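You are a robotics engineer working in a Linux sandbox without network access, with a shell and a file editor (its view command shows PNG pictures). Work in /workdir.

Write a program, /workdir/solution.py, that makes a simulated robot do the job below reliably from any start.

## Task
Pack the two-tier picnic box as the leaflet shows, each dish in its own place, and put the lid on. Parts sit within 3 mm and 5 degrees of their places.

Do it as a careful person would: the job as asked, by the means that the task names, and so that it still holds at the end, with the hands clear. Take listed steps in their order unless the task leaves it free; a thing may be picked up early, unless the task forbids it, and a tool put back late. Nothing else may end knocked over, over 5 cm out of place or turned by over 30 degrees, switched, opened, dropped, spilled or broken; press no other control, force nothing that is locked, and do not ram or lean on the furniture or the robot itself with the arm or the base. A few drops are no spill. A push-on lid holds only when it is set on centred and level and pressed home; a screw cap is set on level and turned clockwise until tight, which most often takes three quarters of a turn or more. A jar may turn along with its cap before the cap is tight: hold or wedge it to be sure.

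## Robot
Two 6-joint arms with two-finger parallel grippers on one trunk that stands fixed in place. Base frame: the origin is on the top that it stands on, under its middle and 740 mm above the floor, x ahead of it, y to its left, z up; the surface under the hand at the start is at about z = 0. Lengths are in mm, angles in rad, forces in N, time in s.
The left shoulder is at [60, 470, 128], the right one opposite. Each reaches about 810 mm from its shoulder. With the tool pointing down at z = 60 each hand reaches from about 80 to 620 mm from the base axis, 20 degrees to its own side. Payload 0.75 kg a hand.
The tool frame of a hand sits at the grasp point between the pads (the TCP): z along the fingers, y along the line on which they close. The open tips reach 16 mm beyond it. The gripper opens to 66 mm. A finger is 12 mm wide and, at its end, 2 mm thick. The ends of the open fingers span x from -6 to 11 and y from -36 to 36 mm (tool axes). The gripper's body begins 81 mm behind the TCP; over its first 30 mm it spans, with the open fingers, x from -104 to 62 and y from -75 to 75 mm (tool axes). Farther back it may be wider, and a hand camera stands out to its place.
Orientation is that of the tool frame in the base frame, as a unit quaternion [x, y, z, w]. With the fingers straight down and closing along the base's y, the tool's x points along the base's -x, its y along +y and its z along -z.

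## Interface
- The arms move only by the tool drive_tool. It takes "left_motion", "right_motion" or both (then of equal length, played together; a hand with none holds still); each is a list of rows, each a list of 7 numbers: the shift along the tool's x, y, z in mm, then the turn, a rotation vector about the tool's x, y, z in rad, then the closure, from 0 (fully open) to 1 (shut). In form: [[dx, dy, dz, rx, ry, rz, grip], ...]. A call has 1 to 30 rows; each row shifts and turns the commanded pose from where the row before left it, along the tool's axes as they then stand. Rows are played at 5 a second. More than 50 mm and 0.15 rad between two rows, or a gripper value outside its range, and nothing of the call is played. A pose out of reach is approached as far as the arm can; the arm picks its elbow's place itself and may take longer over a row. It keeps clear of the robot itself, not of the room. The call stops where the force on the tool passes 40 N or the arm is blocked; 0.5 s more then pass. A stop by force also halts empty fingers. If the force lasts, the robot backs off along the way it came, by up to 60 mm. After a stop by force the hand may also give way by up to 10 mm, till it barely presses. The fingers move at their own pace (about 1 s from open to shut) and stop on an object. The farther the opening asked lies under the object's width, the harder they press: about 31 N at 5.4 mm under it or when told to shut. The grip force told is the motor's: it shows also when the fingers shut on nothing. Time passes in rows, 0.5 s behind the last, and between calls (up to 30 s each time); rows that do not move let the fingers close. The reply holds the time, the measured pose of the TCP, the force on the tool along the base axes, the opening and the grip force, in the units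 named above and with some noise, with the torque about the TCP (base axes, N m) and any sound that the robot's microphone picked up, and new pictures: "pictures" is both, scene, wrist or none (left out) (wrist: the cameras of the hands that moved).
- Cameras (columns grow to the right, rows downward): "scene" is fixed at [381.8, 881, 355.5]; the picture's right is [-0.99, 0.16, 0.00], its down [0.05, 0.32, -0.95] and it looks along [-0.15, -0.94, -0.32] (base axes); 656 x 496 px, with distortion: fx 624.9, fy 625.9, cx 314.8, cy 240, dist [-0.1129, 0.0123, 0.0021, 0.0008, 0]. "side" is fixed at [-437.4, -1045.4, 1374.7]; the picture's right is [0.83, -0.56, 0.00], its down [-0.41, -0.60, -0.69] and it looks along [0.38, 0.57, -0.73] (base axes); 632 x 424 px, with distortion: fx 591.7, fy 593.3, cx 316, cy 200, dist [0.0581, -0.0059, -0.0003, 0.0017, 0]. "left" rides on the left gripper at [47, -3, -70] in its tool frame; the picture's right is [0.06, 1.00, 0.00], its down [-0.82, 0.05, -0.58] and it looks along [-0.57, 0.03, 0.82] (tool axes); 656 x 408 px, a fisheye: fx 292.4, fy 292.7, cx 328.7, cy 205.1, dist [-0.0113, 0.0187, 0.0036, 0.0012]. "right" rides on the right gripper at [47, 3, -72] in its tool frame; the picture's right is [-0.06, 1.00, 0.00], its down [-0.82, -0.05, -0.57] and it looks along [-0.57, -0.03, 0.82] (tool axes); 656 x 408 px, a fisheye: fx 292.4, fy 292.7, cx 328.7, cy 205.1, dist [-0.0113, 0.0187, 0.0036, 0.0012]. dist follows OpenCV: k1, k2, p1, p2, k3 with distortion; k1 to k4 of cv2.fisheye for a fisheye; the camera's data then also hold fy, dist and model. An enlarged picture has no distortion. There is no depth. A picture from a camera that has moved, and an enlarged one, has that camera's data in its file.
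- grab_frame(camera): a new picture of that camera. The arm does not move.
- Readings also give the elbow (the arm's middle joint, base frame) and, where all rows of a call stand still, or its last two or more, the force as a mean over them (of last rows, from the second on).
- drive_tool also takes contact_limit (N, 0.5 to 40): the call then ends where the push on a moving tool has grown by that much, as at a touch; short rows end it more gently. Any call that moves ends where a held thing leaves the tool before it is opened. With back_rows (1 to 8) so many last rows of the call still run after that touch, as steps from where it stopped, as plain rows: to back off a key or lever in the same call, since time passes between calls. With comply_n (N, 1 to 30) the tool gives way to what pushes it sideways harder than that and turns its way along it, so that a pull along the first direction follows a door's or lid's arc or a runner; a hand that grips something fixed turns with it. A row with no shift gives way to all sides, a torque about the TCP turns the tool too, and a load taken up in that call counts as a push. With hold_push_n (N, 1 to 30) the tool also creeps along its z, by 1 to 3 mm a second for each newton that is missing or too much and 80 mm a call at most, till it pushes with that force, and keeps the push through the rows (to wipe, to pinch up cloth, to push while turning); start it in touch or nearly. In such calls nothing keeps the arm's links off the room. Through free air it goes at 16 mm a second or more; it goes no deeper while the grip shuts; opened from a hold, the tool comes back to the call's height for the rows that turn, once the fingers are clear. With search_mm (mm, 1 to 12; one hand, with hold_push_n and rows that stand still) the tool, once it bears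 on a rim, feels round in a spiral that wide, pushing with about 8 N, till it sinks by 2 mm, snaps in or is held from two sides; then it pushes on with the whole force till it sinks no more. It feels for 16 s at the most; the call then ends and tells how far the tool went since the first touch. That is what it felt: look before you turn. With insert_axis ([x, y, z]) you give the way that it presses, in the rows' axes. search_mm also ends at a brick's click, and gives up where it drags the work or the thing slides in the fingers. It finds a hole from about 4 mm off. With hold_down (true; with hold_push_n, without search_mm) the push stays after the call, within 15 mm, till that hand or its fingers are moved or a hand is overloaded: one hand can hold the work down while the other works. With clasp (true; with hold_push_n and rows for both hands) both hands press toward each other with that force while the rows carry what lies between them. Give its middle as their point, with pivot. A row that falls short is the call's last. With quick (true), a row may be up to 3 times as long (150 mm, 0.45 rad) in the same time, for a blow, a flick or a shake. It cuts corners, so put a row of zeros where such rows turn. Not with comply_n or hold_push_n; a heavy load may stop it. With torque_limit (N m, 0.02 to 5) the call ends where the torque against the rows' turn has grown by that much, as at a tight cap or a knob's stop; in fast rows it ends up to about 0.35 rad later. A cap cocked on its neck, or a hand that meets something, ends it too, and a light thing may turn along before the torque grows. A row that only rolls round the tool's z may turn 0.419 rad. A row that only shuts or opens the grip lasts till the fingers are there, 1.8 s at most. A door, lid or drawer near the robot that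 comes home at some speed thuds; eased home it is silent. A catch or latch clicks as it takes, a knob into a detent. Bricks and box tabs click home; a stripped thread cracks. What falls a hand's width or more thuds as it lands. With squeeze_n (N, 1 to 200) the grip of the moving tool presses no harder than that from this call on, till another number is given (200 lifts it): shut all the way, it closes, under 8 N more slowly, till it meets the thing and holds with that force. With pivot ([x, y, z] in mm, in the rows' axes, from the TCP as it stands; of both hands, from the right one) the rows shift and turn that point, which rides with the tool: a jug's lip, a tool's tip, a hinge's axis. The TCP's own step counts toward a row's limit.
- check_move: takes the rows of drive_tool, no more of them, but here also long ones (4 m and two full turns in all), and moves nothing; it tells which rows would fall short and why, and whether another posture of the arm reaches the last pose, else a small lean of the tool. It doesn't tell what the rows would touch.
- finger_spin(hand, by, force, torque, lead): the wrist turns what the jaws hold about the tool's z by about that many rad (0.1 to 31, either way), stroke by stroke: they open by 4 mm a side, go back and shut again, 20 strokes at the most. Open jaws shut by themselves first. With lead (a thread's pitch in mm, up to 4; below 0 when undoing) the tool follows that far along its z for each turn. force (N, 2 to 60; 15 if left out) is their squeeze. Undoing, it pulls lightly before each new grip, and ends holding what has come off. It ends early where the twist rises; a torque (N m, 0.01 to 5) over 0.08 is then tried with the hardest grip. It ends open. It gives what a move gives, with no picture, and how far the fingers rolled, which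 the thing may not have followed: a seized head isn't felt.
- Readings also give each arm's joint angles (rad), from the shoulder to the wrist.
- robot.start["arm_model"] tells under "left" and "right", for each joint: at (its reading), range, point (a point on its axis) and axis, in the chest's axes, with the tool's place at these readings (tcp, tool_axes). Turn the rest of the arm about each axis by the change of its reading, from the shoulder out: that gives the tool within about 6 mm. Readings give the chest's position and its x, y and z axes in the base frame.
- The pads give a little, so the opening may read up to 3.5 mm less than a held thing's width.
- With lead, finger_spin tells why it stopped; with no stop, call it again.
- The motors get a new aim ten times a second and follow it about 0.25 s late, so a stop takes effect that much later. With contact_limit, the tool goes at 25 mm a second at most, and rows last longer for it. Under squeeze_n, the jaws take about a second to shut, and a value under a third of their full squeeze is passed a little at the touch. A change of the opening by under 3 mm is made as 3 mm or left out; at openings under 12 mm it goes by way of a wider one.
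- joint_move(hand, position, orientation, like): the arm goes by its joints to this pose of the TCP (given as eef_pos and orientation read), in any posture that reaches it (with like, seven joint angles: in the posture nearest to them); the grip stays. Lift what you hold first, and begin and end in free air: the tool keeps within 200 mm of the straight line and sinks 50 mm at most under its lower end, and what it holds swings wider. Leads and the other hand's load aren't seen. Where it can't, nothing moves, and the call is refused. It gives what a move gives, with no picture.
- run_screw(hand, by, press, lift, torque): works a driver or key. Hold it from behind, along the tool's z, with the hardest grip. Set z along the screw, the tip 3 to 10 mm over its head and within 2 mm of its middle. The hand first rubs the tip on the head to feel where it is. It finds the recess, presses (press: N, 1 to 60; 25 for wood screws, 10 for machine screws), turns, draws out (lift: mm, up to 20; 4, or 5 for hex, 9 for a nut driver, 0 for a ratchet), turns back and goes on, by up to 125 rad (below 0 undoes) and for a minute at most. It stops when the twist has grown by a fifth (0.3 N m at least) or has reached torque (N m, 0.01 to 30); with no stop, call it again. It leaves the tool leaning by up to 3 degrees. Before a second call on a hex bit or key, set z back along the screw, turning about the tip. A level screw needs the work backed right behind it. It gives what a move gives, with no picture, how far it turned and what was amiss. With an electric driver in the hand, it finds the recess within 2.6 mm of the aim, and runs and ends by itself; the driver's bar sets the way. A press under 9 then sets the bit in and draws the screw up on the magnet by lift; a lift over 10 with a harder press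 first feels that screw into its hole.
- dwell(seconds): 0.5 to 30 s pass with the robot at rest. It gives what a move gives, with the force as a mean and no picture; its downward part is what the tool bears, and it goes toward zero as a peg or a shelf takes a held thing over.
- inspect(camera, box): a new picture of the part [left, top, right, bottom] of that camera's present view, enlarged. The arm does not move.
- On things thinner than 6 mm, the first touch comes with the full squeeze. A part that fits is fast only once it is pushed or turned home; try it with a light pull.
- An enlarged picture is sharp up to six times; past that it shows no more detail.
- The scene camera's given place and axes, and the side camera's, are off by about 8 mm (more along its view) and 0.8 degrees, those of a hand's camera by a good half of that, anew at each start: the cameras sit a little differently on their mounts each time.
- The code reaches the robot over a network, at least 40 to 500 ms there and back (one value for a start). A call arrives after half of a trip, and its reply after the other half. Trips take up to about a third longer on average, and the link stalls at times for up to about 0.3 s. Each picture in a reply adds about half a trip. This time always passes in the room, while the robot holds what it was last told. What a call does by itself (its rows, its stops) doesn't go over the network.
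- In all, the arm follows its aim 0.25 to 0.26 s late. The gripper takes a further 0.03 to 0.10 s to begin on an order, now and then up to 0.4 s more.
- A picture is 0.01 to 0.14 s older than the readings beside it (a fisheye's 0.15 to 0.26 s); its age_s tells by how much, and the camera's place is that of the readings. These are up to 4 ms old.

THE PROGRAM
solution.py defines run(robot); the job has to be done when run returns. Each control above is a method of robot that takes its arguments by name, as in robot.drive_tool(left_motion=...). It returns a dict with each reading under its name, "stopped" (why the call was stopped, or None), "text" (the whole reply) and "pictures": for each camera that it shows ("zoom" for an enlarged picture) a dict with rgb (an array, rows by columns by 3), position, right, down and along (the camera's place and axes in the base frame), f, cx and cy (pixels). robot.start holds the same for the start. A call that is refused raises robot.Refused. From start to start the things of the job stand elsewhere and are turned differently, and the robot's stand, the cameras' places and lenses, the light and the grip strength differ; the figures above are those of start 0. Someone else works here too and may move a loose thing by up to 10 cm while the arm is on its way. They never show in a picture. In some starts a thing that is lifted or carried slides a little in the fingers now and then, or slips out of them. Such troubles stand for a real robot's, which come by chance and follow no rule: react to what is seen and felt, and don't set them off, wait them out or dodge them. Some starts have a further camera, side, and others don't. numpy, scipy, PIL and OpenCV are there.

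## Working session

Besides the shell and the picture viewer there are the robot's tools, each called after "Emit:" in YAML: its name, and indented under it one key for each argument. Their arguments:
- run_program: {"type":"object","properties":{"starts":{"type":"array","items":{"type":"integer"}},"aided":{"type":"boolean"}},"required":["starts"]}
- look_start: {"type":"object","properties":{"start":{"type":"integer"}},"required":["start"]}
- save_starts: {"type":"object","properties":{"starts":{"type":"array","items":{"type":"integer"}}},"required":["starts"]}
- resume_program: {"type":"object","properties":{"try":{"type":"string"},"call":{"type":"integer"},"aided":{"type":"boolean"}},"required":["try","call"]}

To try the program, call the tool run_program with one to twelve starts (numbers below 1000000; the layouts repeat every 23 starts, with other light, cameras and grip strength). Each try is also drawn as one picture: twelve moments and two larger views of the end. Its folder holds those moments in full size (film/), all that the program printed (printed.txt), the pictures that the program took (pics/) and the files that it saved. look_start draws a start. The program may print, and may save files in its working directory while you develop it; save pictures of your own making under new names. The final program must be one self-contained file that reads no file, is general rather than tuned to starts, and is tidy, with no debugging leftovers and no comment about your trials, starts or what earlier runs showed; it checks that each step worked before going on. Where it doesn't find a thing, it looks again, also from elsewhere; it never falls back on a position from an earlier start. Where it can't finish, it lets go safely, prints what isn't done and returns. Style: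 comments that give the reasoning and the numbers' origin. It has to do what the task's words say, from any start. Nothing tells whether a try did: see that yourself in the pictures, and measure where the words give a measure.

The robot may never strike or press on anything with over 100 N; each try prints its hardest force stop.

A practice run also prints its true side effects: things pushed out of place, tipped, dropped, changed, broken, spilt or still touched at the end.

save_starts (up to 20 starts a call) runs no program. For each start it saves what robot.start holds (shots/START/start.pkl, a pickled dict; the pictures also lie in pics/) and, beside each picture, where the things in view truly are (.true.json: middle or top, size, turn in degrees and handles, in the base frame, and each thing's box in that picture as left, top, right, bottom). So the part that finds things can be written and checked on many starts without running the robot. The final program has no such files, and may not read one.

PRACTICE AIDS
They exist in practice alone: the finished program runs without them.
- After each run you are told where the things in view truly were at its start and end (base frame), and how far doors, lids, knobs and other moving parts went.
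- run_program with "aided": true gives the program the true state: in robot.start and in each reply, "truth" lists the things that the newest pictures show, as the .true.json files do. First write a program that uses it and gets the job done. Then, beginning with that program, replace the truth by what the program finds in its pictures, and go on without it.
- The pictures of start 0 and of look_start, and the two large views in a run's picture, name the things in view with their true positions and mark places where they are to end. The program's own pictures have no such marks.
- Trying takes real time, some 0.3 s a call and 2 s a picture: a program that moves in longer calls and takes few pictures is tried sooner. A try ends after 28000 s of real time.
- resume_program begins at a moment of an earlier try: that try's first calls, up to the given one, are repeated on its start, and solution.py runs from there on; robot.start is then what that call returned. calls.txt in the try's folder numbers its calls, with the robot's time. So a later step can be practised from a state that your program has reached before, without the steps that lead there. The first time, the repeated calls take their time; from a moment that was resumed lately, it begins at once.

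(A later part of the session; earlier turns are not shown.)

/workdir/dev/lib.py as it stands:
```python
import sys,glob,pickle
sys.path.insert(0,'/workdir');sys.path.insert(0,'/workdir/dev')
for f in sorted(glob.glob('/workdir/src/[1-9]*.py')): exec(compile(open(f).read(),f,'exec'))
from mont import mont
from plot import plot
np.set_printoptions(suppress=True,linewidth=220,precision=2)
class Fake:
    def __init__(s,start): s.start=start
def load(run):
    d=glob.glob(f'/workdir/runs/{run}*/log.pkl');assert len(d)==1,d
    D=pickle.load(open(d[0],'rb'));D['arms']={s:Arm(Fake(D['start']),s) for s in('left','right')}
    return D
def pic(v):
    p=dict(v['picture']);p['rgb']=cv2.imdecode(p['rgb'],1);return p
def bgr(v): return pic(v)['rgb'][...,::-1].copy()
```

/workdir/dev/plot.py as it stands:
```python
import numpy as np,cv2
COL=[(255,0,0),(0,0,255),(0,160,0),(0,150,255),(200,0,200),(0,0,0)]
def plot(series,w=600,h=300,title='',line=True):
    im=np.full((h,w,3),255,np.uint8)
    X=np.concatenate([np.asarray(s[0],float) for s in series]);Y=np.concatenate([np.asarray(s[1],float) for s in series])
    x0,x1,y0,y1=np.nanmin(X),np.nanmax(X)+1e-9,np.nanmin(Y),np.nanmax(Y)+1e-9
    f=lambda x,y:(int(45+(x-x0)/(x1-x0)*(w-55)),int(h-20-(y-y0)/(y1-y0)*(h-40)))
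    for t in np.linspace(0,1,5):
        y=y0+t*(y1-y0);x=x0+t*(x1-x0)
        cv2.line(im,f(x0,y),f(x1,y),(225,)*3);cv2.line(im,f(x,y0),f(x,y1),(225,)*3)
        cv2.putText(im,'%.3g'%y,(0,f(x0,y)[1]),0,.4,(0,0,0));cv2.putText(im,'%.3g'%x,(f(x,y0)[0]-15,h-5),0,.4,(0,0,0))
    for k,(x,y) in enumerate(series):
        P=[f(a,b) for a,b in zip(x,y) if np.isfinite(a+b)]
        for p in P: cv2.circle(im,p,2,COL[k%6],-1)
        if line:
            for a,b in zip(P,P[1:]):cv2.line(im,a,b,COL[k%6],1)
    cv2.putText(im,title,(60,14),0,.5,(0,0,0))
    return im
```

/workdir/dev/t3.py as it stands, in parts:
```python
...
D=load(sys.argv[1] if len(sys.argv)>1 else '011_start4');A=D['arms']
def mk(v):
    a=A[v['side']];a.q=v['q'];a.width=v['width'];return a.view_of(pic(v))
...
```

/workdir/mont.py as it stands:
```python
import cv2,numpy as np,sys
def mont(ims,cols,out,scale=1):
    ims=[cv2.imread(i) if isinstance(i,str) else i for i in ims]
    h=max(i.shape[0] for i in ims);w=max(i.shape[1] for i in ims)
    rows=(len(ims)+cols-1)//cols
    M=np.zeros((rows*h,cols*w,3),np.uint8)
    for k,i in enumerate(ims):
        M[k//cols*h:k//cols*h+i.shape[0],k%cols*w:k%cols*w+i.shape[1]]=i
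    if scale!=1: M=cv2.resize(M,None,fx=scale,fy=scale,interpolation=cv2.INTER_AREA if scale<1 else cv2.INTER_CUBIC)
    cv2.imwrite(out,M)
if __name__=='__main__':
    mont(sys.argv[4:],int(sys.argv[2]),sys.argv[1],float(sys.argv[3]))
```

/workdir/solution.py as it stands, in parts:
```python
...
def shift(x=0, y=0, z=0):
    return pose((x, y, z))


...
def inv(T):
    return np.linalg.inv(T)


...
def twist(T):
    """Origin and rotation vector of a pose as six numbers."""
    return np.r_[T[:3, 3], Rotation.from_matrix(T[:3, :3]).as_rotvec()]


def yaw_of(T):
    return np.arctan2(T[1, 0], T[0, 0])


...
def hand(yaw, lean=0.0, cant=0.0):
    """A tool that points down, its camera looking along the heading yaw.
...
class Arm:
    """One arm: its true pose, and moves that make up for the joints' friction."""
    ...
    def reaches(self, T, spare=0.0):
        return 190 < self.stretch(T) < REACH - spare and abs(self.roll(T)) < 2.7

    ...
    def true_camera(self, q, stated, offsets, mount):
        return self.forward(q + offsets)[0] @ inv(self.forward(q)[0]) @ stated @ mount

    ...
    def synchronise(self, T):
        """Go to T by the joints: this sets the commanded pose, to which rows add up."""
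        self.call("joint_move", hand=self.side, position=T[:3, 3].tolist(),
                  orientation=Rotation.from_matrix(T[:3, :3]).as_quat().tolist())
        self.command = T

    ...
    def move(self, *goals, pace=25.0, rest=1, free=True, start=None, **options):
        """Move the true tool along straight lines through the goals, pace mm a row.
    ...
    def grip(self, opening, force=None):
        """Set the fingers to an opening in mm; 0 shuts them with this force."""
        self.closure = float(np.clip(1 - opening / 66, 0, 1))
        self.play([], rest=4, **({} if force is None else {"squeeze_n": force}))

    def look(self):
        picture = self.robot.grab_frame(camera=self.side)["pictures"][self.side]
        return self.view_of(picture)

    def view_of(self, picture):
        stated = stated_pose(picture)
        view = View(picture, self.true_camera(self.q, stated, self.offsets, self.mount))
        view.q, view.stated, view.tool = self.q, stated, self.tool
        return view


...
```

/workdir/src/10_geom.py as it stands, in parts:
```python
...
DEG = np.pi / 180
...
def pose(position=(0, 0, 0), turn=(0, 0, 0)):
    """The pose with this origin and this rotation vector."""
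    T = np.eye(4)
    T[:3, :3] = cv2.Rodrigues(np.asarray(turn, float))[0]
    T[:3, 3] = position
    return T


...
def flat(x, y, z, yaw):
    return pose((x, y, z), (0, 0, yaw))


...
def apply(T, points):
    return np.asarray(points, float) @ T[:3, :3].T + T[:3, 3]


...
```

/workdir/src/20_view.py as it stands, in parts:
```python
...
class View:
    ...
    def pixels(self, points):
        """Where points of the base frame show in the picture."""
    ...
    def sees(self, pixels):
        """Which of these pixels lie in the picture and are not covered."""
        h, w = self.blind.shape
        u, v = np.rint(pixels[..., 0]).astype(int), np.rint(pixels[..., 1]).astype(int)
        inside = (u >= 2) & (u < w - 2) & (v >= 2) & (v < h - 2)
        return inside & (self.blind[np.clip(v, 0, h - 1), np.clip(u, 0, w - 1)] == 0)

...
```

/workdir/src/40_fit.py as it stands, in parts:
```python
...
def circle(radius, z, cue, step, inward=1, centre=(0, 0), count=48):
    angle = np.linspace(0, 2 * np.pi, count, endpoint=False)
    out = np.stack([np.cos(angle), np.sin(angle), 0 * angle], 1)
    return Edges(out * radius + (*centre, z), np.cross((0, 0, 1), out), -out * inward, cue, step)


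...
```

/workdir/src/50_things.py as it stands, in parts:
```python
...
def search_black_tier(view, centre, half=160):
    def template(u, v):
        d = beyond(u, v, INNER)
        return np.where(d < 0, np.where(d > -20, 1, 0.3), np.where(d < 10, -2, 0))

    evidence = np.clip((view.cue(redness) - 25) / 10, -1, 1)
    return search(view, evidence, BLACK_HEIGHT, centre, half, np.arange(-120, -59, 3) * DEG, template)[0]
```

View /workdir/v/a.png

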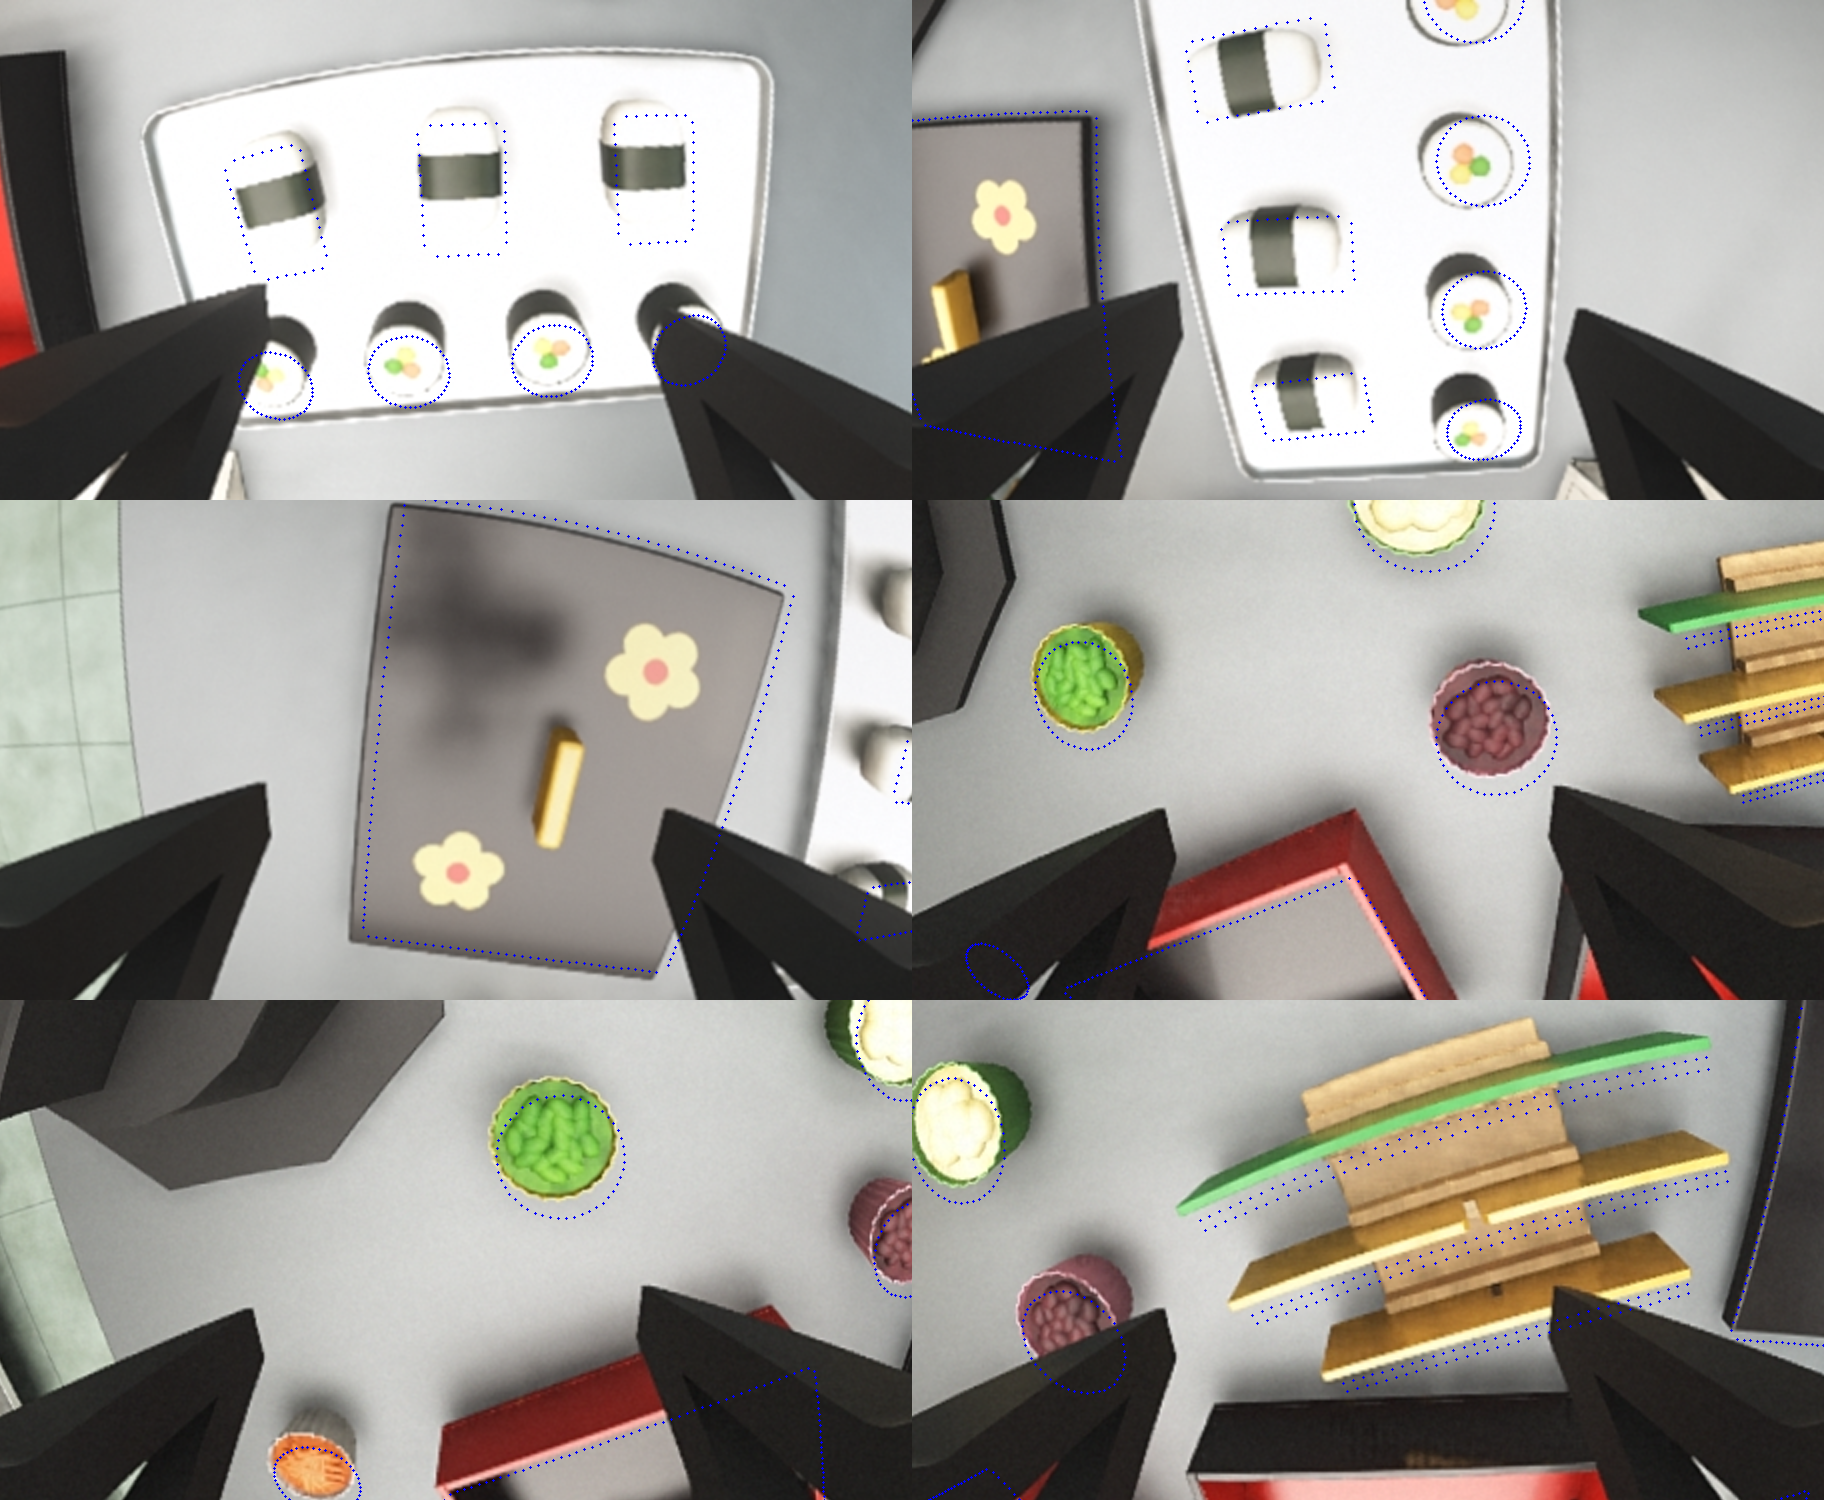

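```bash
cd /workdir && sed -i '/^ims=\[\]$/,$d' dev/t3.py && cat > dev/t4.py <<'E'
import io,contextlib
with contextlib.redirect_stdout(io.StringIO()): exec(open('dev/t3.py').read())
def sat(r,g,b): return np.maximum(np.maximum(r,g),b)-np.minimum(np.minimum(r,g),b)
def bright(r,g,b): return (r+g+b)/3
for v in D['views']:
    if v['tag'] in('cups','tray','rack','red'):
        w=mk(v)
        for t in D['start']['truth']:
            G=flat(t['centre'][0]-8,t['centre'][1]-2.5,0,0)
            u=w.pixels(apply(G,(0,0,34)))
            if not w.sees(u[None])[0]:continue
            d=G[:3,3]+(0,0,34)-w.pose[:3,3];ang=np.degrees(np.arctan2(np.hypot(*d[:2]),-d[2]))
            if ang>25:continue
            if 'cup' in t['name']: m=lambda e:[circle(25.5,34,sat,10)]
            elif 'roll' in t['name']: m=lambda e:[circle(17.2,32,bright,10)]
            else: continue
            f=fit([w],m,G,(20,20,1e-3,1e-6,1e-6,1e-6),(5,3,2.5))
            print(v['side'],t['name'],t['centre'],round(ang),f.pose[:2,3]-t['centre'][:2],f.count,round(f.share,2))
E
python3 dev/t4.py
```

```text
left sushi roll [392.0, 334.0, 18.0] 13 [-7.02 -2.38] 27 0.56
right black bean cup [196.0, -145.0, 17.0] 20 [-8.68 -3.23] 40 0.83
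right green bean cup [158.0, -327.0, 17.0] 11 [-7.79 -2.48] 48 1.0
right green bean cup [158.0, -327.0, 17.0] 4 [-7.53 -2.34] 47 0.98
```

```bash
cd /workdir && cat > dev/t5.py <<'E'
import io,contextlib
with contextlib.redirect_stdout(io.StringIO()): exec(open('dev/t3.py').read())
ims=[]
for i in (10,11,13):
    w=mk(D['views'][i]);out=[]
    # leaflet plane guess
    y,s=np.meshgrid(np.arange(260,-260,-1.),np.arange(340,0,-1.))
    P=np.stack([490+s*np.sin(25*DEG),y,s*np.cos(25*DEG)],-1);uv=w.pixels(P).astype(np.float32)
    ims.append(cv2.remap(bgr(D['views'][i]),uv[...,0],uv[...,1],1))
for i in (0,1,5):
    w=mk(D['views'][i]);uv=w.pixels(P).astype(np.float32)
    ims.append(cv2.remap(bgr(D['views'][i]),uv[...,0],uv[...,1],1))
mont(ims,3,'v/a.png',1)
E
python3 dev/t5.py
```

```text
(no output)
```

View /workdir/v/a.png

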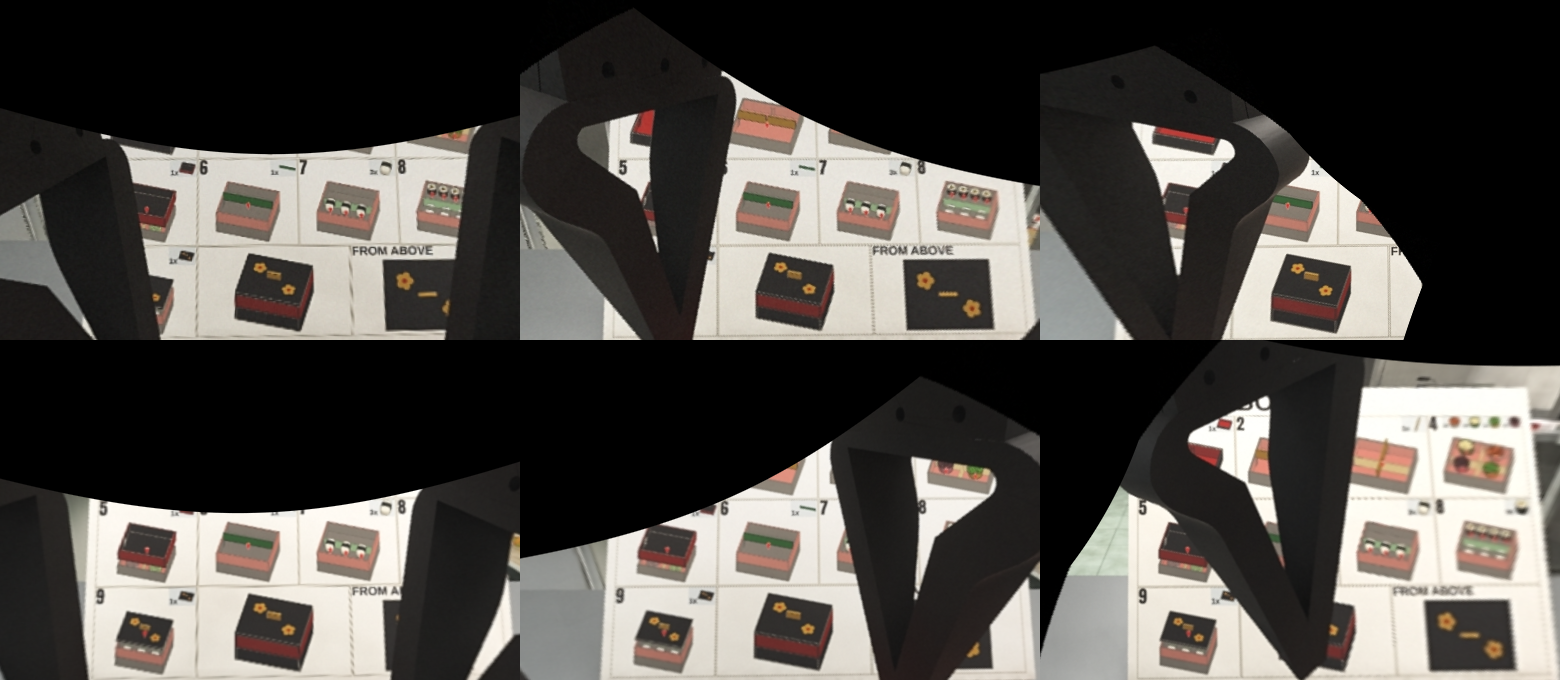

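```bash
cd /workdir && cat > src/60_calibrate.py <<'E'

# ---------------------------------------------------------------------------
# Calibration
# ---------------------------------------------------------------------------

CAMERA_IN_TOOL = (47, 0, -72)


def aim_camera(target, heading, distance, dip, lean=0.0, cant=0.0):
    """The tool's pose that has the camera this far from the target, looking down by dip."""
    T = hand(heading, lean, cant)
    sight = np.array([np.cos(heading) * np.cos(dip), np.sin(heading) * np.cos(dip), -np.sin(dip)])
    return shift(*(np.array(target) - distance * sight - apply(T, CAMERA_IN_TOOL))) @ T


# Heading (toward the other arm), distance, dip, lean and cant of the views. The
# turns and leans are what tells the joints' errors apart.
CALIBRATION_VIEWS = [(0, 210, 62, 0, 0), (-25, 190, 58, 5, 15), (45, 170, 60, 0, -10),
                     (90, 200, 58, 15, 0), (130, 210, 58, 0, -15), (90, 170, 70, -8, 12),
                     (60, 250, 48, 25, 0), (30, 190, 72, -10, 10)]
# How far off the joints' zeros (rad) and the camera's mount (mm, rad) tend to be:
# the 2 to 6 degrees by which the tool is misread come from the wrist.
CALIBRATION_DOUBT = np.array([0.02, 0.01, 0.01, 0.05, 0.05, 0.05, 4, 4, 4, 0.008, 0.008, 0.008])


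def solve_calibration(arms, sightings):
    """Fit the arms' errors so that all sightings (arm, view, fit) show the tier in one place.

    Returns that place and how badly the sightings disagree, in standard deviations.
    """
    # Edges are found to about 0.3 pixels; 0.2 mm and 0.5 mrad stay unexplained in any case.
    floor = np.diag([0.2] * 3 + [5e-4] * 3) ** 2
    weights = [np.linalg.cholesky(inv(0.3 ** 2 * f.covariance + floor)).T for _, _, f in sightings]
    in_camera = [inv(view.pose) @ f.pose for _, view, f in sightings]

    def unpack(x):
        errors = x[3:].reshape(len(arms), -1) * CALIBRATION_DOUBT
        return flat(x[0], x[1], 0, x[2]), {arm: (e[:6], pose(e[6:9], e[9:])) for arm, e in zip(arms, errors)}

    def misses(x):
        tier, errors = unpack(x)
        return np.concatenate([x[3:]] + [
            weight @ twist(inv(arm.true_camera(view.q, view.stated, *errors[arm]) @ seen) @ tier)
            for (arm, view, _), weight, seen in zip(sightings, weights, in_camera)])

    first = sightings[0][2].pose
    solution = least_squares(misses, np.r_[first[:2, 3], yaw_of(first), np.zeros(12 * len(arms))],
                             x_scale="jac")
    tier, errors = unpack(solution.x)
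    for arm in arms:
        arm.offsets, arm.mount = errors[arm]
    return tier, solution.fun[12 * len(arms):].std()


def sight_tier(arm, centre):
    """Picture the empty black tier from several sides; returns the sightings."""
    sightings = []
    for heading, distance, dip, lean, cant in CALIBRATION_VIEWS:
        T = aim_camera((*centre, BLACK_HEIGHT), -arm.sign * heading * DEG, distance, dip * DEG,
                       lean * DEG, -arm.sign * cant * DEG)
        if not arm.reaches(T):
            continue
        arm.move(T, rest=2)
        view = arm.look()
        score, guess = search_black_tier(view, centre)
        found = fit([view], black_tier_edges, guess, ANYHOW, (25, 16, 10, 6, 4, 3, 2.5))
        if found.count > 70 and found.share > 0.85:
            sightings.append((arm, view, found))
    return sightings
E
cat > dev/rec.py <<'E'


import pickle, time, os
class Rec:
    """dev: logs calls"""
    def __init__(s,robot):
        s._r=robot;s.start=robot.start;s.Refused=robot.Refused;s.log=[];s.n=0
        s.note(robot.start)
    def note(s,r):
        s.last_truth=r.get('truth') or getattr(s,'last_truth',None)
    def __getattr__(s,name):
        def f(**k):
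            r=getattr(s._r,name)(**k);s.n+=1;s.note(r)
            s.log.append((s.n,name,k,{a:b for a,b in r.items() if a not in('pictures','arm_model')}))
            return r
        return f
VIEWS=[];TAG=['']
_view_of=Arm.view_of
def _logged_view_of(arm,picture):
    view=_view_of(arm,picture)
    p=dict(picture);p['rgb']=cv2.imencode('.png',p['rgb'])[1]
    view.index=len(VIEWS)
    VIEWS.append(dict(tag=TAG[0],side=arm.side,picture=p,pose=view.pose,q=view.q,stated=view.stated,tool=view.tool,width=arm.width,call=arm.robot.n,truth=arm.robot.last_truth,offsets=arm.offsets,mount=arm.mount))
    return view
Arm.view_of=_logged_view_of
def snap(arm,tag,box=None):
    TAG[0]=tag
    return arm.view_of(arm.robot.grab_frame(camera=arm.side)['pictures'][arm.side] if box is None else arm.robot.inspect(camera=arm.side,box=[int(b) for b in box])['pictures']['zoom'])
def zoom(arm,tag,point,half):
    v=snap(arm,tag+'/wide');u=v.pixels(point);u=np.clip(u,half,[655-half,407-half])
    return snap(arm,tag,[u[0]-half,u[1]-half,u[0]+half,u[1]+half])
def dump(robot,**more):
    st={k:v for k,v in robot.start.items() if k!='pictures'}
    pickle.dump(dict(views=VIEWS,log=robot.log,start=st,**more),open('log.pkl','wb'))
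E
cat > dev/e7.py <<'E'
def run(robot):
    robot=Rec(robot)
    try: body(robot)
    finally: dump(robot)
def body(robot):
    A={s:Arm(robot,s) for s in('left','right')};L,R=A['left'],A['right']
    park={s:shift(230,a.sign*400,280)@hand(0) for s,a in A.items()}
    for s,a in A.items(): a.synchronise(park[s])
    S=[];TAG[0]='cal'
    for s,a in A.items():
        S+=sight_tier(a,(338,0));a.move(park[s])
    tier,bad=solve_calibration([L,R],S);print(twist(tier),bad,len(S))
    for a in(L,R):print(a.offsets*1e3,twist(a.mount))
    def go(a,T):
        if not a.reaches(T): print('no reach',T[:3,3]);return False
        a.move(T,rest=2);return True
    for name,y,s in [('p3',-88,215),('p4',-188,215),('p8',-188,128),('p7',-88,128),('p6',12,128),('p5',113,128),('p9',113,42)]:
        P=np.array([490+s*np.sin(25*DEG),y,s*np.cos(25*DEG)])
        a=R if y<50 else L
        if name=='p5':R.move(park['right'])
        dip=25 if s>100 else 45
        if go(a,aim_camera(P,0,210,dip*DEG,(62-dip-14)*DEG)): zoom(a,name,P,66)
    L.move(park['left'])
    # ribs
    for name,P,hd,dip,lean in [('ribS',(93,0,40),-90,88,-20),('ribS2',(93,0,30),-90,45,5),('ribL',(0,73,40),0,88,-20),('ribL2',(0,73,30),0,45,5)]:
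        P=apply(tier,P)
        if go(R,aim_camera(P,hd*DEG,160,dip*DEG,lean*DEG)): zoom(R,name,P,55)
    # fingers of the right hand, seen by the left camera
    R.move(park['right'])
    for hd in(0,90,45):
        T=shift(270,-20,150)@hand(hd*DEG);R.move(T,rest=2)
        P=apply(R.tool,(0,0,-30))
        if go(L,aim_camera(P,-90*DEG,230,8*DEG,55*DEG)):
            zoom(L,'finger%d'%hd,P,100);VIEWS[-1]['other']=R.tool
    L.move(park['left'])
    for w in(50,36,20,4):
        R.grip(w);snap(R,'open%d'%w);print(R.width)
E
cat > build.sh <<'E'
#!/bin/sh
cd /workdir
cat src/[1-9]*.py "$@" > solution.py && python3 -m py_compile solution.py && wc -l solution.py
E
chmod +x build.sh; ./build.sh dev/rec.py dev/e7.py
```

```text
691 solution.py
```

Emit:
run_program:
  starts: [4]
  aided: true

```text
start 4: the program ran to its end; ended at 161 s after 83 calls; force stops 0; side effects: none; picture: runs/013_start4/film.png
truly, at the start (base frame, mm): red tier middle [355.0, -272.0, 29.0], turned -69.0 degrees; black lid middle [146.0, 251.0, 21.0], turned -93.0 degrees; long gold divider middle [161.0, 27.0, 25.0], turned -73.0 degrees; short gold divider middle [199.0, 38.0, 25.0], turned -73.0 degrees; green divider middle [123.0, 15.0, 25.0], turned -73.0 degrees; black bean cup middle [196.0, -145.0, 17.0], turned 123.0 degrees; green bean cup middle [158.0, -327.0, 17.0], turned 93.0 degrees; potato salad cup middle [98.0, -171.0, 17.0], turned 114.0 degrees; carrot salad cup middle [327.0, -468.0, 17.0], turned 94.0 degrees; rice barrel middle [333.0, 215.0, 19.0], turned -76.0 degrees; rice barrel middle [320.0, 288.0, 19.0], turned -83.0 degrees; rice barrel middle [306.0, 362.0, 19.0], turned -78.0 degrees; sushi roll middle [415.0, 209.0, 18.0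], turned 100.0 degrees; sushi roll middle [403.0, 271.0, 18.0], turned 170.0 degrees; sushi roll middle [392.0, 334.0, 18.0], turned -120.0 degrees; sushi roll middle [380.0, 397.0, 18.0], turned -50.0 degrees
truly, at the end (base frame, mm): red tier middle [355.0, -272.0, 29.0], turned -69.0 degrees; black lid middle [146.0, 251.0, 21.0], turned -93.0 degrees; long gold divider middle [161.0, 27.0, 25.0], turned -73.0 degrees; short gold divider middle [199.0, 38.0, 25.0], turned -73.0 degrees; green divider middle [123.0, 15.0, 25.0], turned -73.0 degrees; black bean cup middle [196.0, -145.0, 17.0], turned 123.0 degrees; green bean cup middle [158.0, -327.0, 17.0], turned 93.0 degrees; potato salad cup middle [98.0, -171.0, 17.0], turned 114.0 degrees; carrot salad cup middle [327.0, -468.0, 17.0], turned 94.0 degrees; rice barrel middle [333.0, 215.0, 19.0], turned -76.0 degrees; rice barrel middle [320.0, 288.0, 19.0], turned -83.0 degrees; rice barrel middle [306.0, 362.0, 19.0], turned -78.0 degrees; sushi roll middle [415.0, 209.0, 18.0], turned 100.0 degrees; sushi roll middle [403.0, 271.0, 18.0], turned 170.0 degrees; sushi roll middle [392.0, 334.0, 18.0], turned -120.0 degrees; sushi roll middle [380.0, 397.0, 18.0], turned -50.0 degrees
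[332.41007645  -2.56201454   0.          -0.          -0.
  -1.57643261] 1.303904301797394 14
[ 0.50261267 -1.34964836  5.36689314 19.49743098 20.70686367 23.14618913] [-2.59807365e+00  3.11109640e-01  3.43315993e+00  4.01067144e-03
  3.78875246e-03  2.72677168e-03]
[ 18.21078054   1.26585453   1.18930017 -54.79044657  40.28339042
  50.35887104] [1.92823388 1.47428599 1.81522823 0.00250655 0.00276364 0.0029022 ]
no reach [425.16687159  12.         156.8452453 ]
no reach [419.36510032  -2.97346138 116.16971689]
50.0
36.0
20.0
4.0
```

```bash
cd /workdir && cat >> dev/lib.py <<'E'
def mk(D,v):
    a=D['arms'][v['side']];a.q=v['q'];a.width=v['width'];a.offsets=v['offsets'];a.mount=v['mount'];return a.view_of(pic(v))
def tagged(D,tag): return [v for v in D['views'] if v['tag']==tag]
def dots(im,uv,col=(255,0,0),k=1,r=1):
    for u in np.reshape(uv,(-1,2)):
        if abs(u).max()<3000: cv2.circle(im,tuple(((u+.5)*k-.5).round().astype(int).tolist()),r,col,-1)
    return im
E
cat > dev/t6.py <<'E'
exec(open('dev/lib.py').read())
D=load('013')
mont([cv2.rotate(bgr(tagged(D,t)[0]),cv2.ROTATE_180) for t in('p3','p4','p7','p8','p5','p9')],3,'v/a.png',1)
mont([bgr(tagged(D,t)[0]) for t in('ribS','ribS2','ribL2','finger0','finger90','finger45')],3,'v/b.png',1)
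E
python3 dev/t6.py
```

```text
(no output)
```

View /workdir/v/a.png

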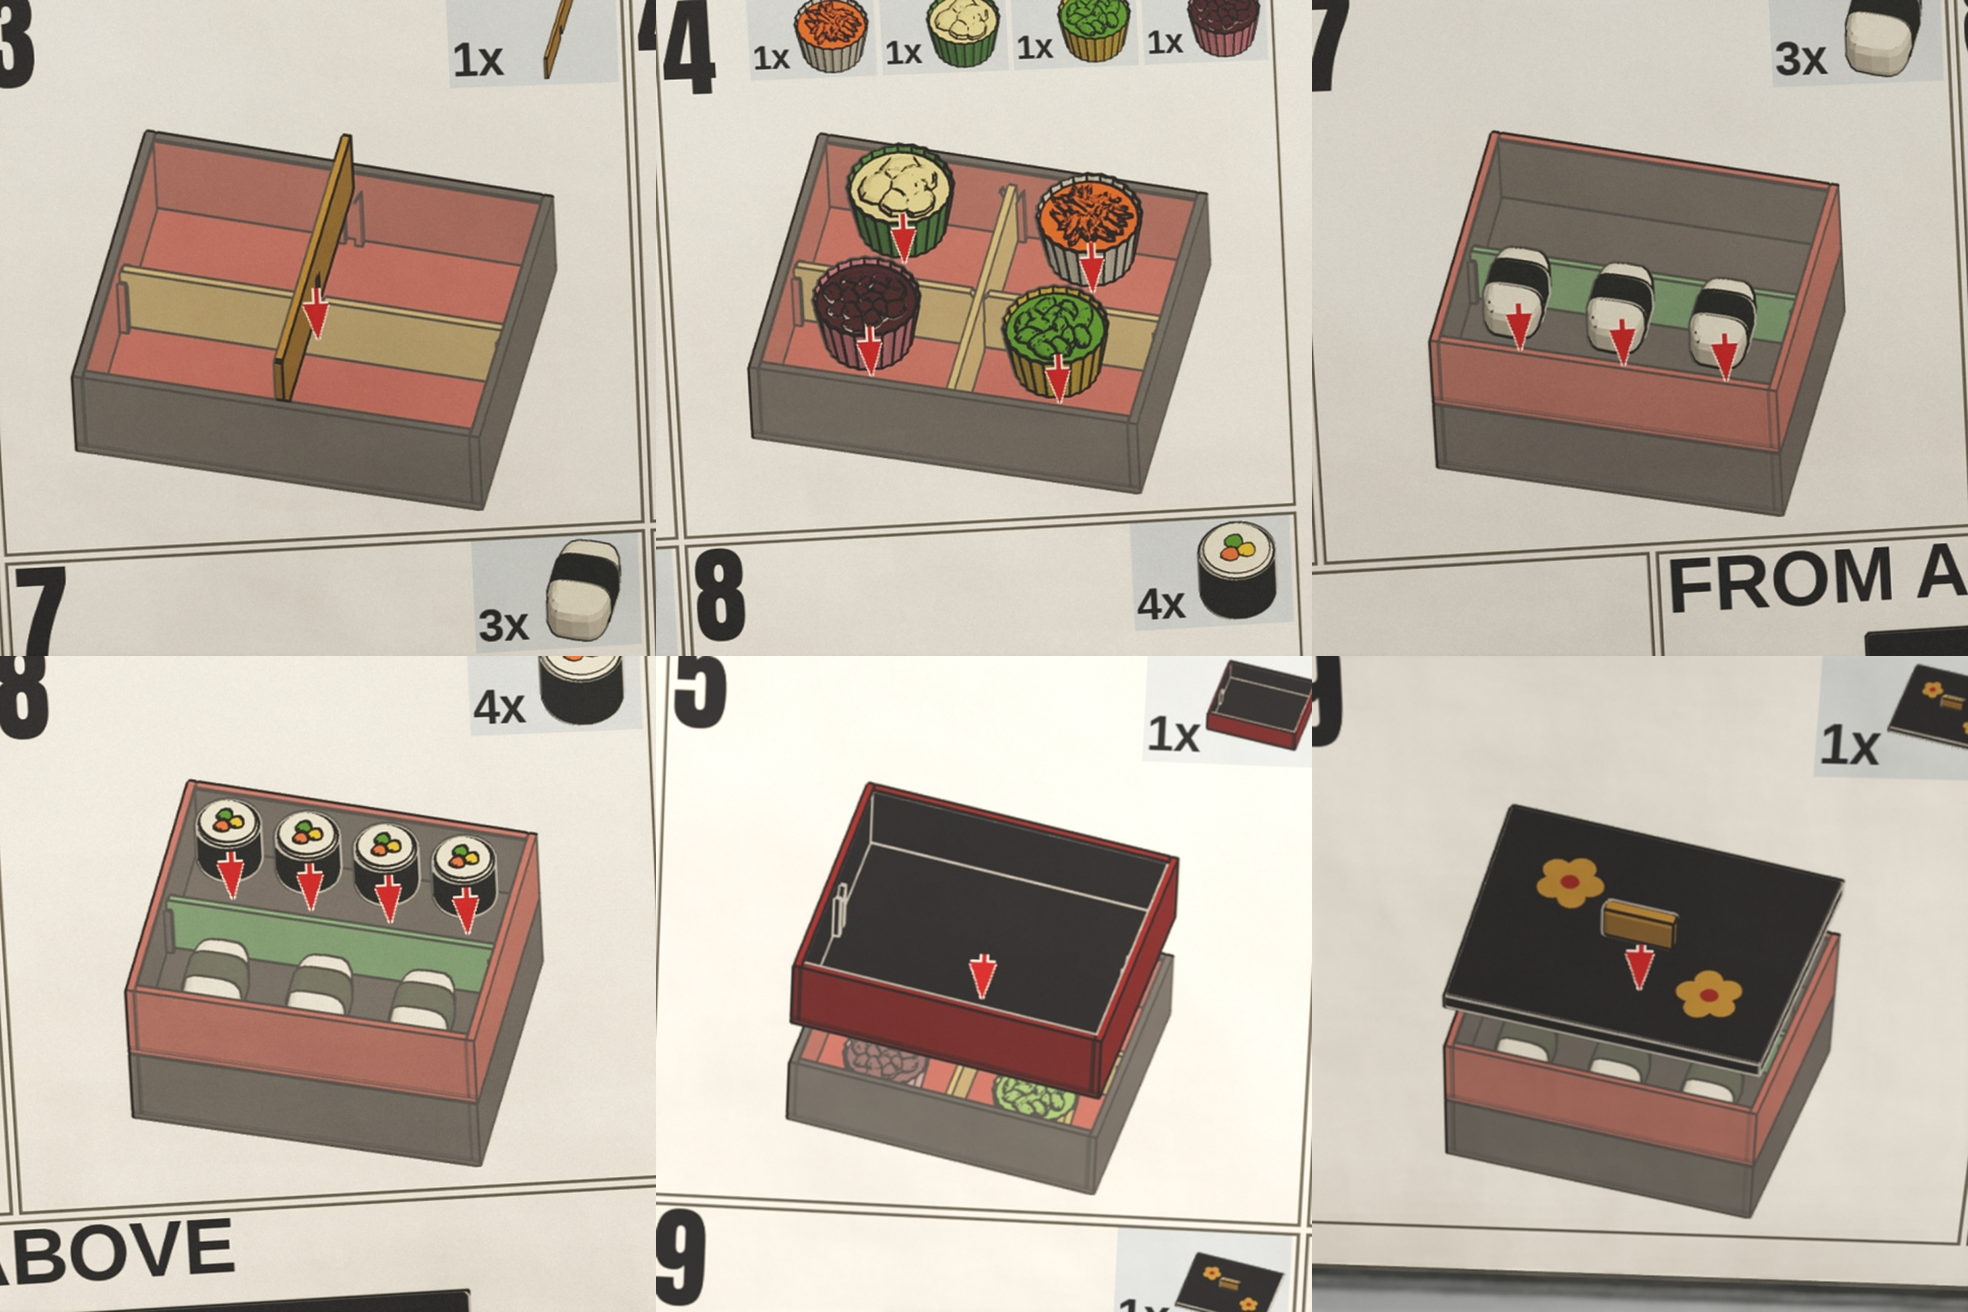

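View /workdir/v/b.png

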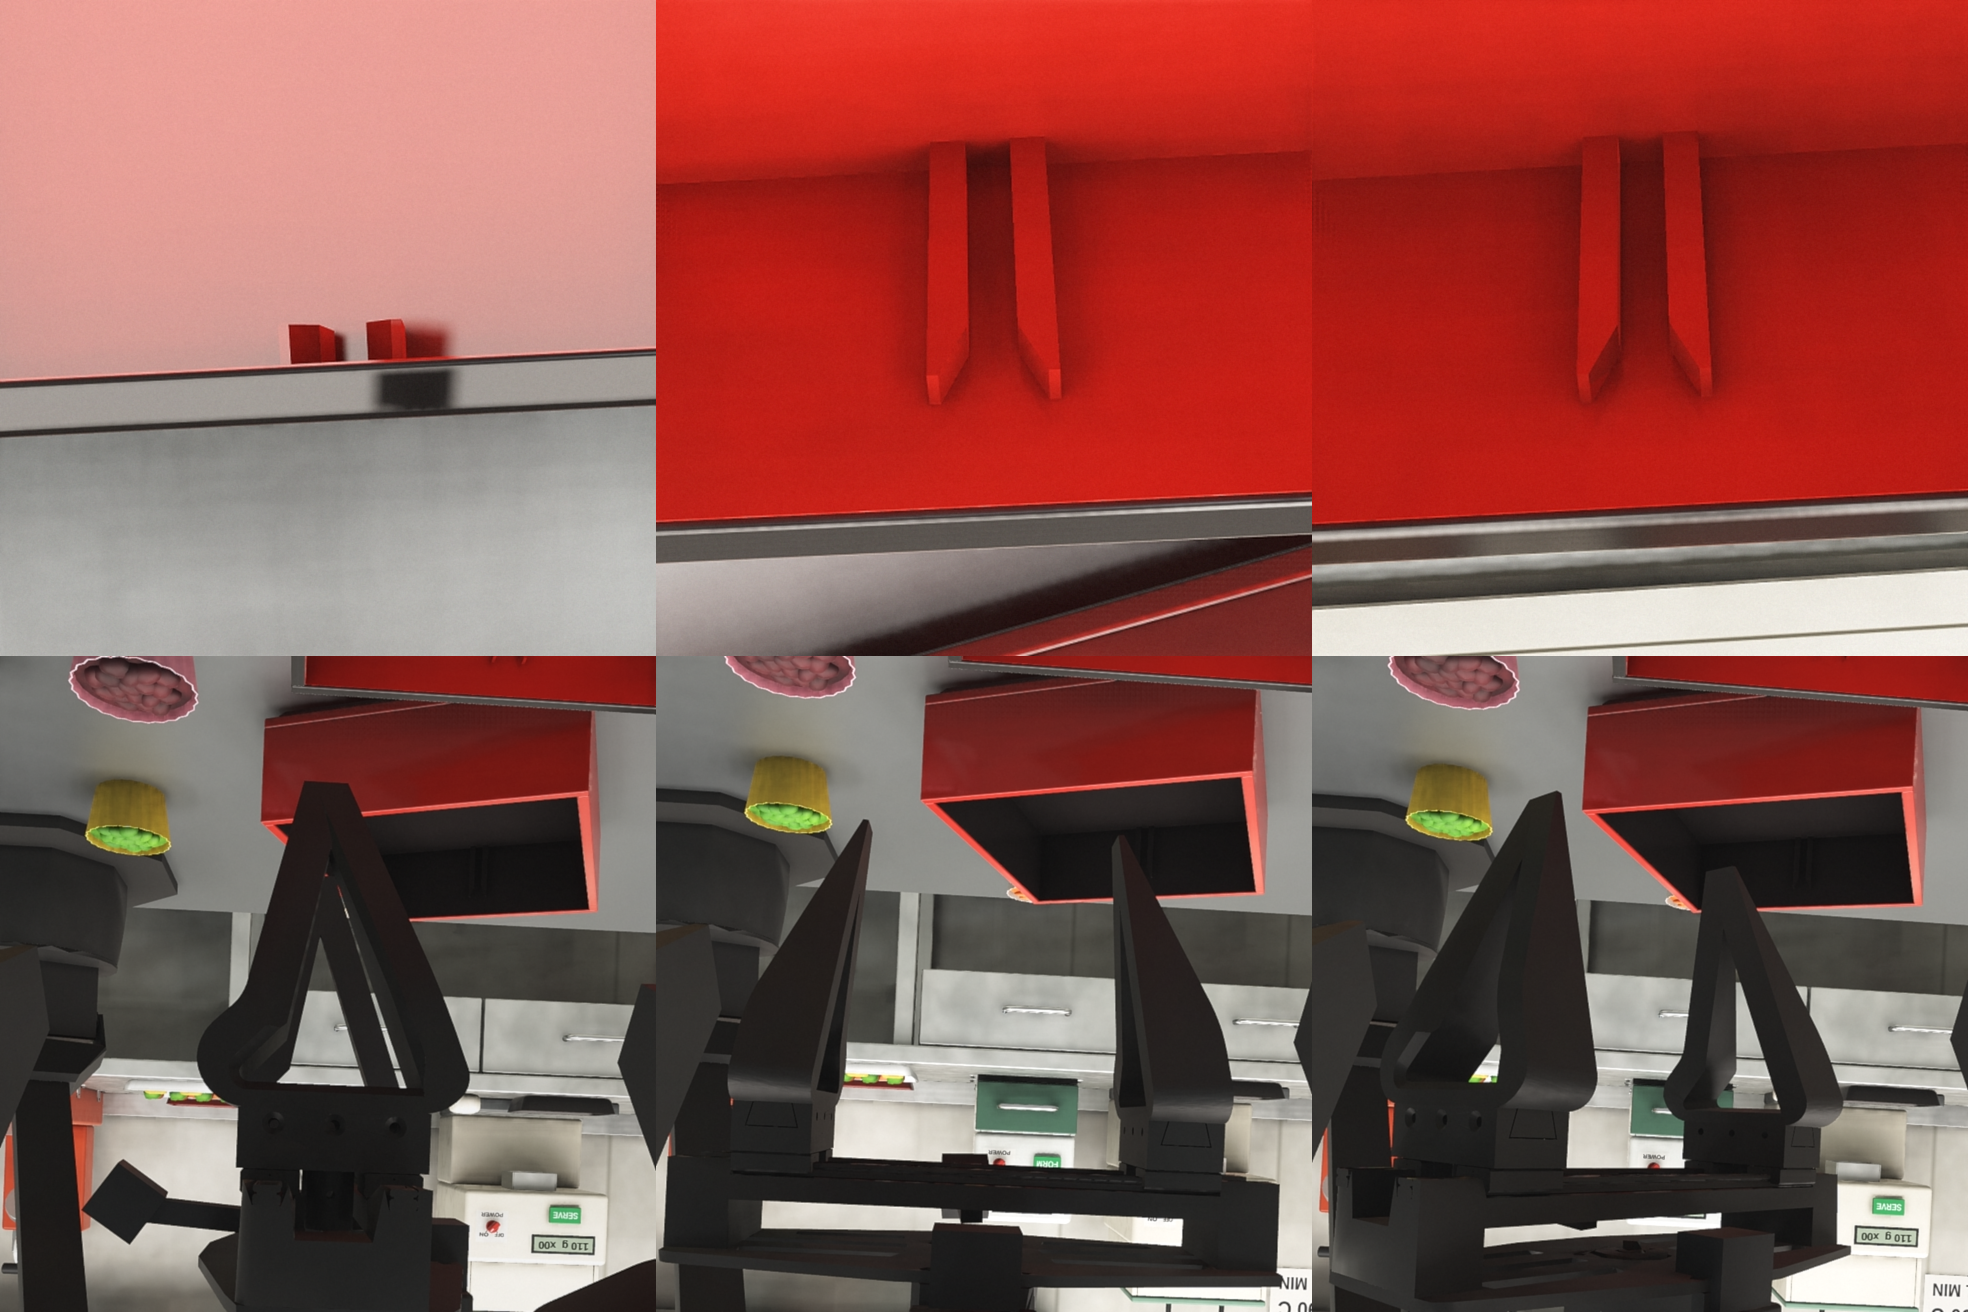

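```bash
cd /workdir && cat > dev/t7.py <<'E'
exec(open('dev/lib.py').read())
D=load('013')
im={t:cv2.rotate(bgr(tagged(D,t)[0]),cv2.ROTATE_180) for t in('p3','p4','p7','p8','p5','p9')}
def box(H): return np.array([(-98,78,H),(98,78,H),(98,-78,H),(-98,-78,H),(-98,-78,0),(98,-78,0),(98,78,0)],float)
picks={'p4':(52,np.array([(820,133),(1208,194),(1138,417),(749,368),(752,437),(1141,492),(1211,263)])-(656,0)),
'p7':(104,np.array([(1493,131),(1838,184),(1777,390),(1429,342),(1436,467),(1784,516),(1845,311)])-(1312,0)),
'p8':(104,np.array([(189,780),(537,833),(475,1041),(125,991),(133,1117),(482,1166),(543,961)])-(0,656))}
def proj(c,P):
    P=np.asarray(P,float);return (P@c[:6].reshape(3,2)+c[6:8])/(1+P@c[8:11]*1e-4)[...,None]
def dark(t):
    g=im[t].max(2).astype(np.float32);return cv2.GaussianBlur(g,(0,0),1.0)-cv2.GaussianBlur(g,(0,0),3)
from scipy.optimize import minimize
def samp(g,uv): return map_coordinates(g,[uv[:,1],uv[:,0]],order=3)
def ring(x,y,z,r): a=np.linspace(0,2*np.pi,80,endpoint=False);return np.stack([x+r*np.cos(a),y+r*np.sin(a),z+0*a],1)
out=[];C={}
for t,(H,uv) in picks.items():
    B=box(H);c=least_squares(lambda c:(proj(c,B)-uv).ravel(),np.zeros(11)).x;C[t]=c
    print(t,c,np.abs(proj(c,B)-uv).max());o=cv2.resize(im[t],None,fx=2,fy=2,interpolation=cv2.INTER_CUBIC)
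    dots(o,proj(c,B),(255,0,0),2,2);g=dark(t)
    def back(u,z): return least_squares(lambda p:proj(c,[*p,z])-u,[0,0]).x
    if t=='p4':
        for u in [(245,187),(433,216),(211,299),(399,327)]:
            p=back(u,34+5+24)
            r=minimize(lambda p:samp(g,proj(c,ring(p[0],p[1],63,p[2]))).mean(),[*p,25.7],method='Nelder-Mead',options=dict(initial_simplex=np.r_[[[*p,25.7]],[*p,25.7]+np.eye(3)*.7])).x;print('cup',r,back(proj(c,[*r[:2],63]),64)-r[:2]);dots(o,proj(c,ring(r[0],r[1],63,r[2])),(255,0,0),2)
        print([back(np.array(u)-(656,0),20).round(1) for u in[(904,261),(1093,291),(871,374),(1060,401)]])
    if t=='p8':
        for u in [(228,165),(307,177),(386,190),(464,202)]:
            z=57+28+24;p=back(u,z)
            r=minimize(lambda p:samp(g,proj(c,ring(p[0],p[1],z,p[2]))).mean(),[*p,17.5],method='Nelder-Mead',options=dict(initial_simplex=np.r_[[[*p,17.5]],[*p,17.5]+np.eye(3)*.7])).x;print('roll',r,back(proj(c,[*r[:2],z]),z+1)-r[:2]);dots(o,proj(c,ring(r[0],r[1],z,r[2])),(255,0,0),2)
        print([back(np.array(u)-(0,656),66).round(1) for u in[(233,897),(311,909),(390,921),(467,933)]])
    if t=='p7':
        print([back(np.array(u)-(1312,0),66).round(1) for u in[(1520,349),(1624,364),(1726,380)]])
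    if t in('p7','p8'):
        for x in(-58,0,58):
            z=57+31+(24 if t=='p7' else 0)
            dots(o,proj(c,[(x,-36.5+k,z) for k in(-10,0,10)]),(0,0,255),2,2)
    out.append(o[230:800,200:1100])
mont(out,2,'v/a.png',1)
E
python3 dev/t7.py
```

```text
p4 [  2.03   0.33   0.45  -1.48  -0.04  -1.36 328.18 349.89   1.37  -0.19   0.55] 2.400460520120589
cup [-50.31  43.59  25.68] [ 0.22 -0.88]
cup [45.07 43.31 26.  ] [ 0.23 -0.88]
cup [-50.21 -32.2   25.67] [ 0.22 -0.89]
cup [ 45.3  -33.12  25.94] [ 0.23 -0.89]
[array([-47. ,  32.4]), array([48.8, 30.8]), array([-46.3, -43.7]), array([ 49.2, -44.3])]
p7 [  1.79   0.28   0.41  -1.32  -0.07  -1.22 330.58 388.27   0.78   0.2   -0.2 ] 1.494095679283305
[array([-57. , -41.7]), array([  1.4, -41.7]), array([ 59.5, -42.7])]
p8 [  1.79   0.28   0.41  -1.32  -0.09  -1.24 339.87 382.22   0.67   0.15  -0.62] 0.9170776101973388
roll [-66.35  49.69  18.85] [ 0.24 -0.87]
roll [-25.76  49.24  15.59] [ 0.24 -0.87]
roll [21.8  49.46 18.79] [ 0.23 -0.87]
roll [62.4  49.02 15.57] [ 0.23 -0.87]
[array([-64.7,  32.7]), array([-21. ,  32.5]), array([23.5, 32.3]), array([67.2, 31.9])]
```

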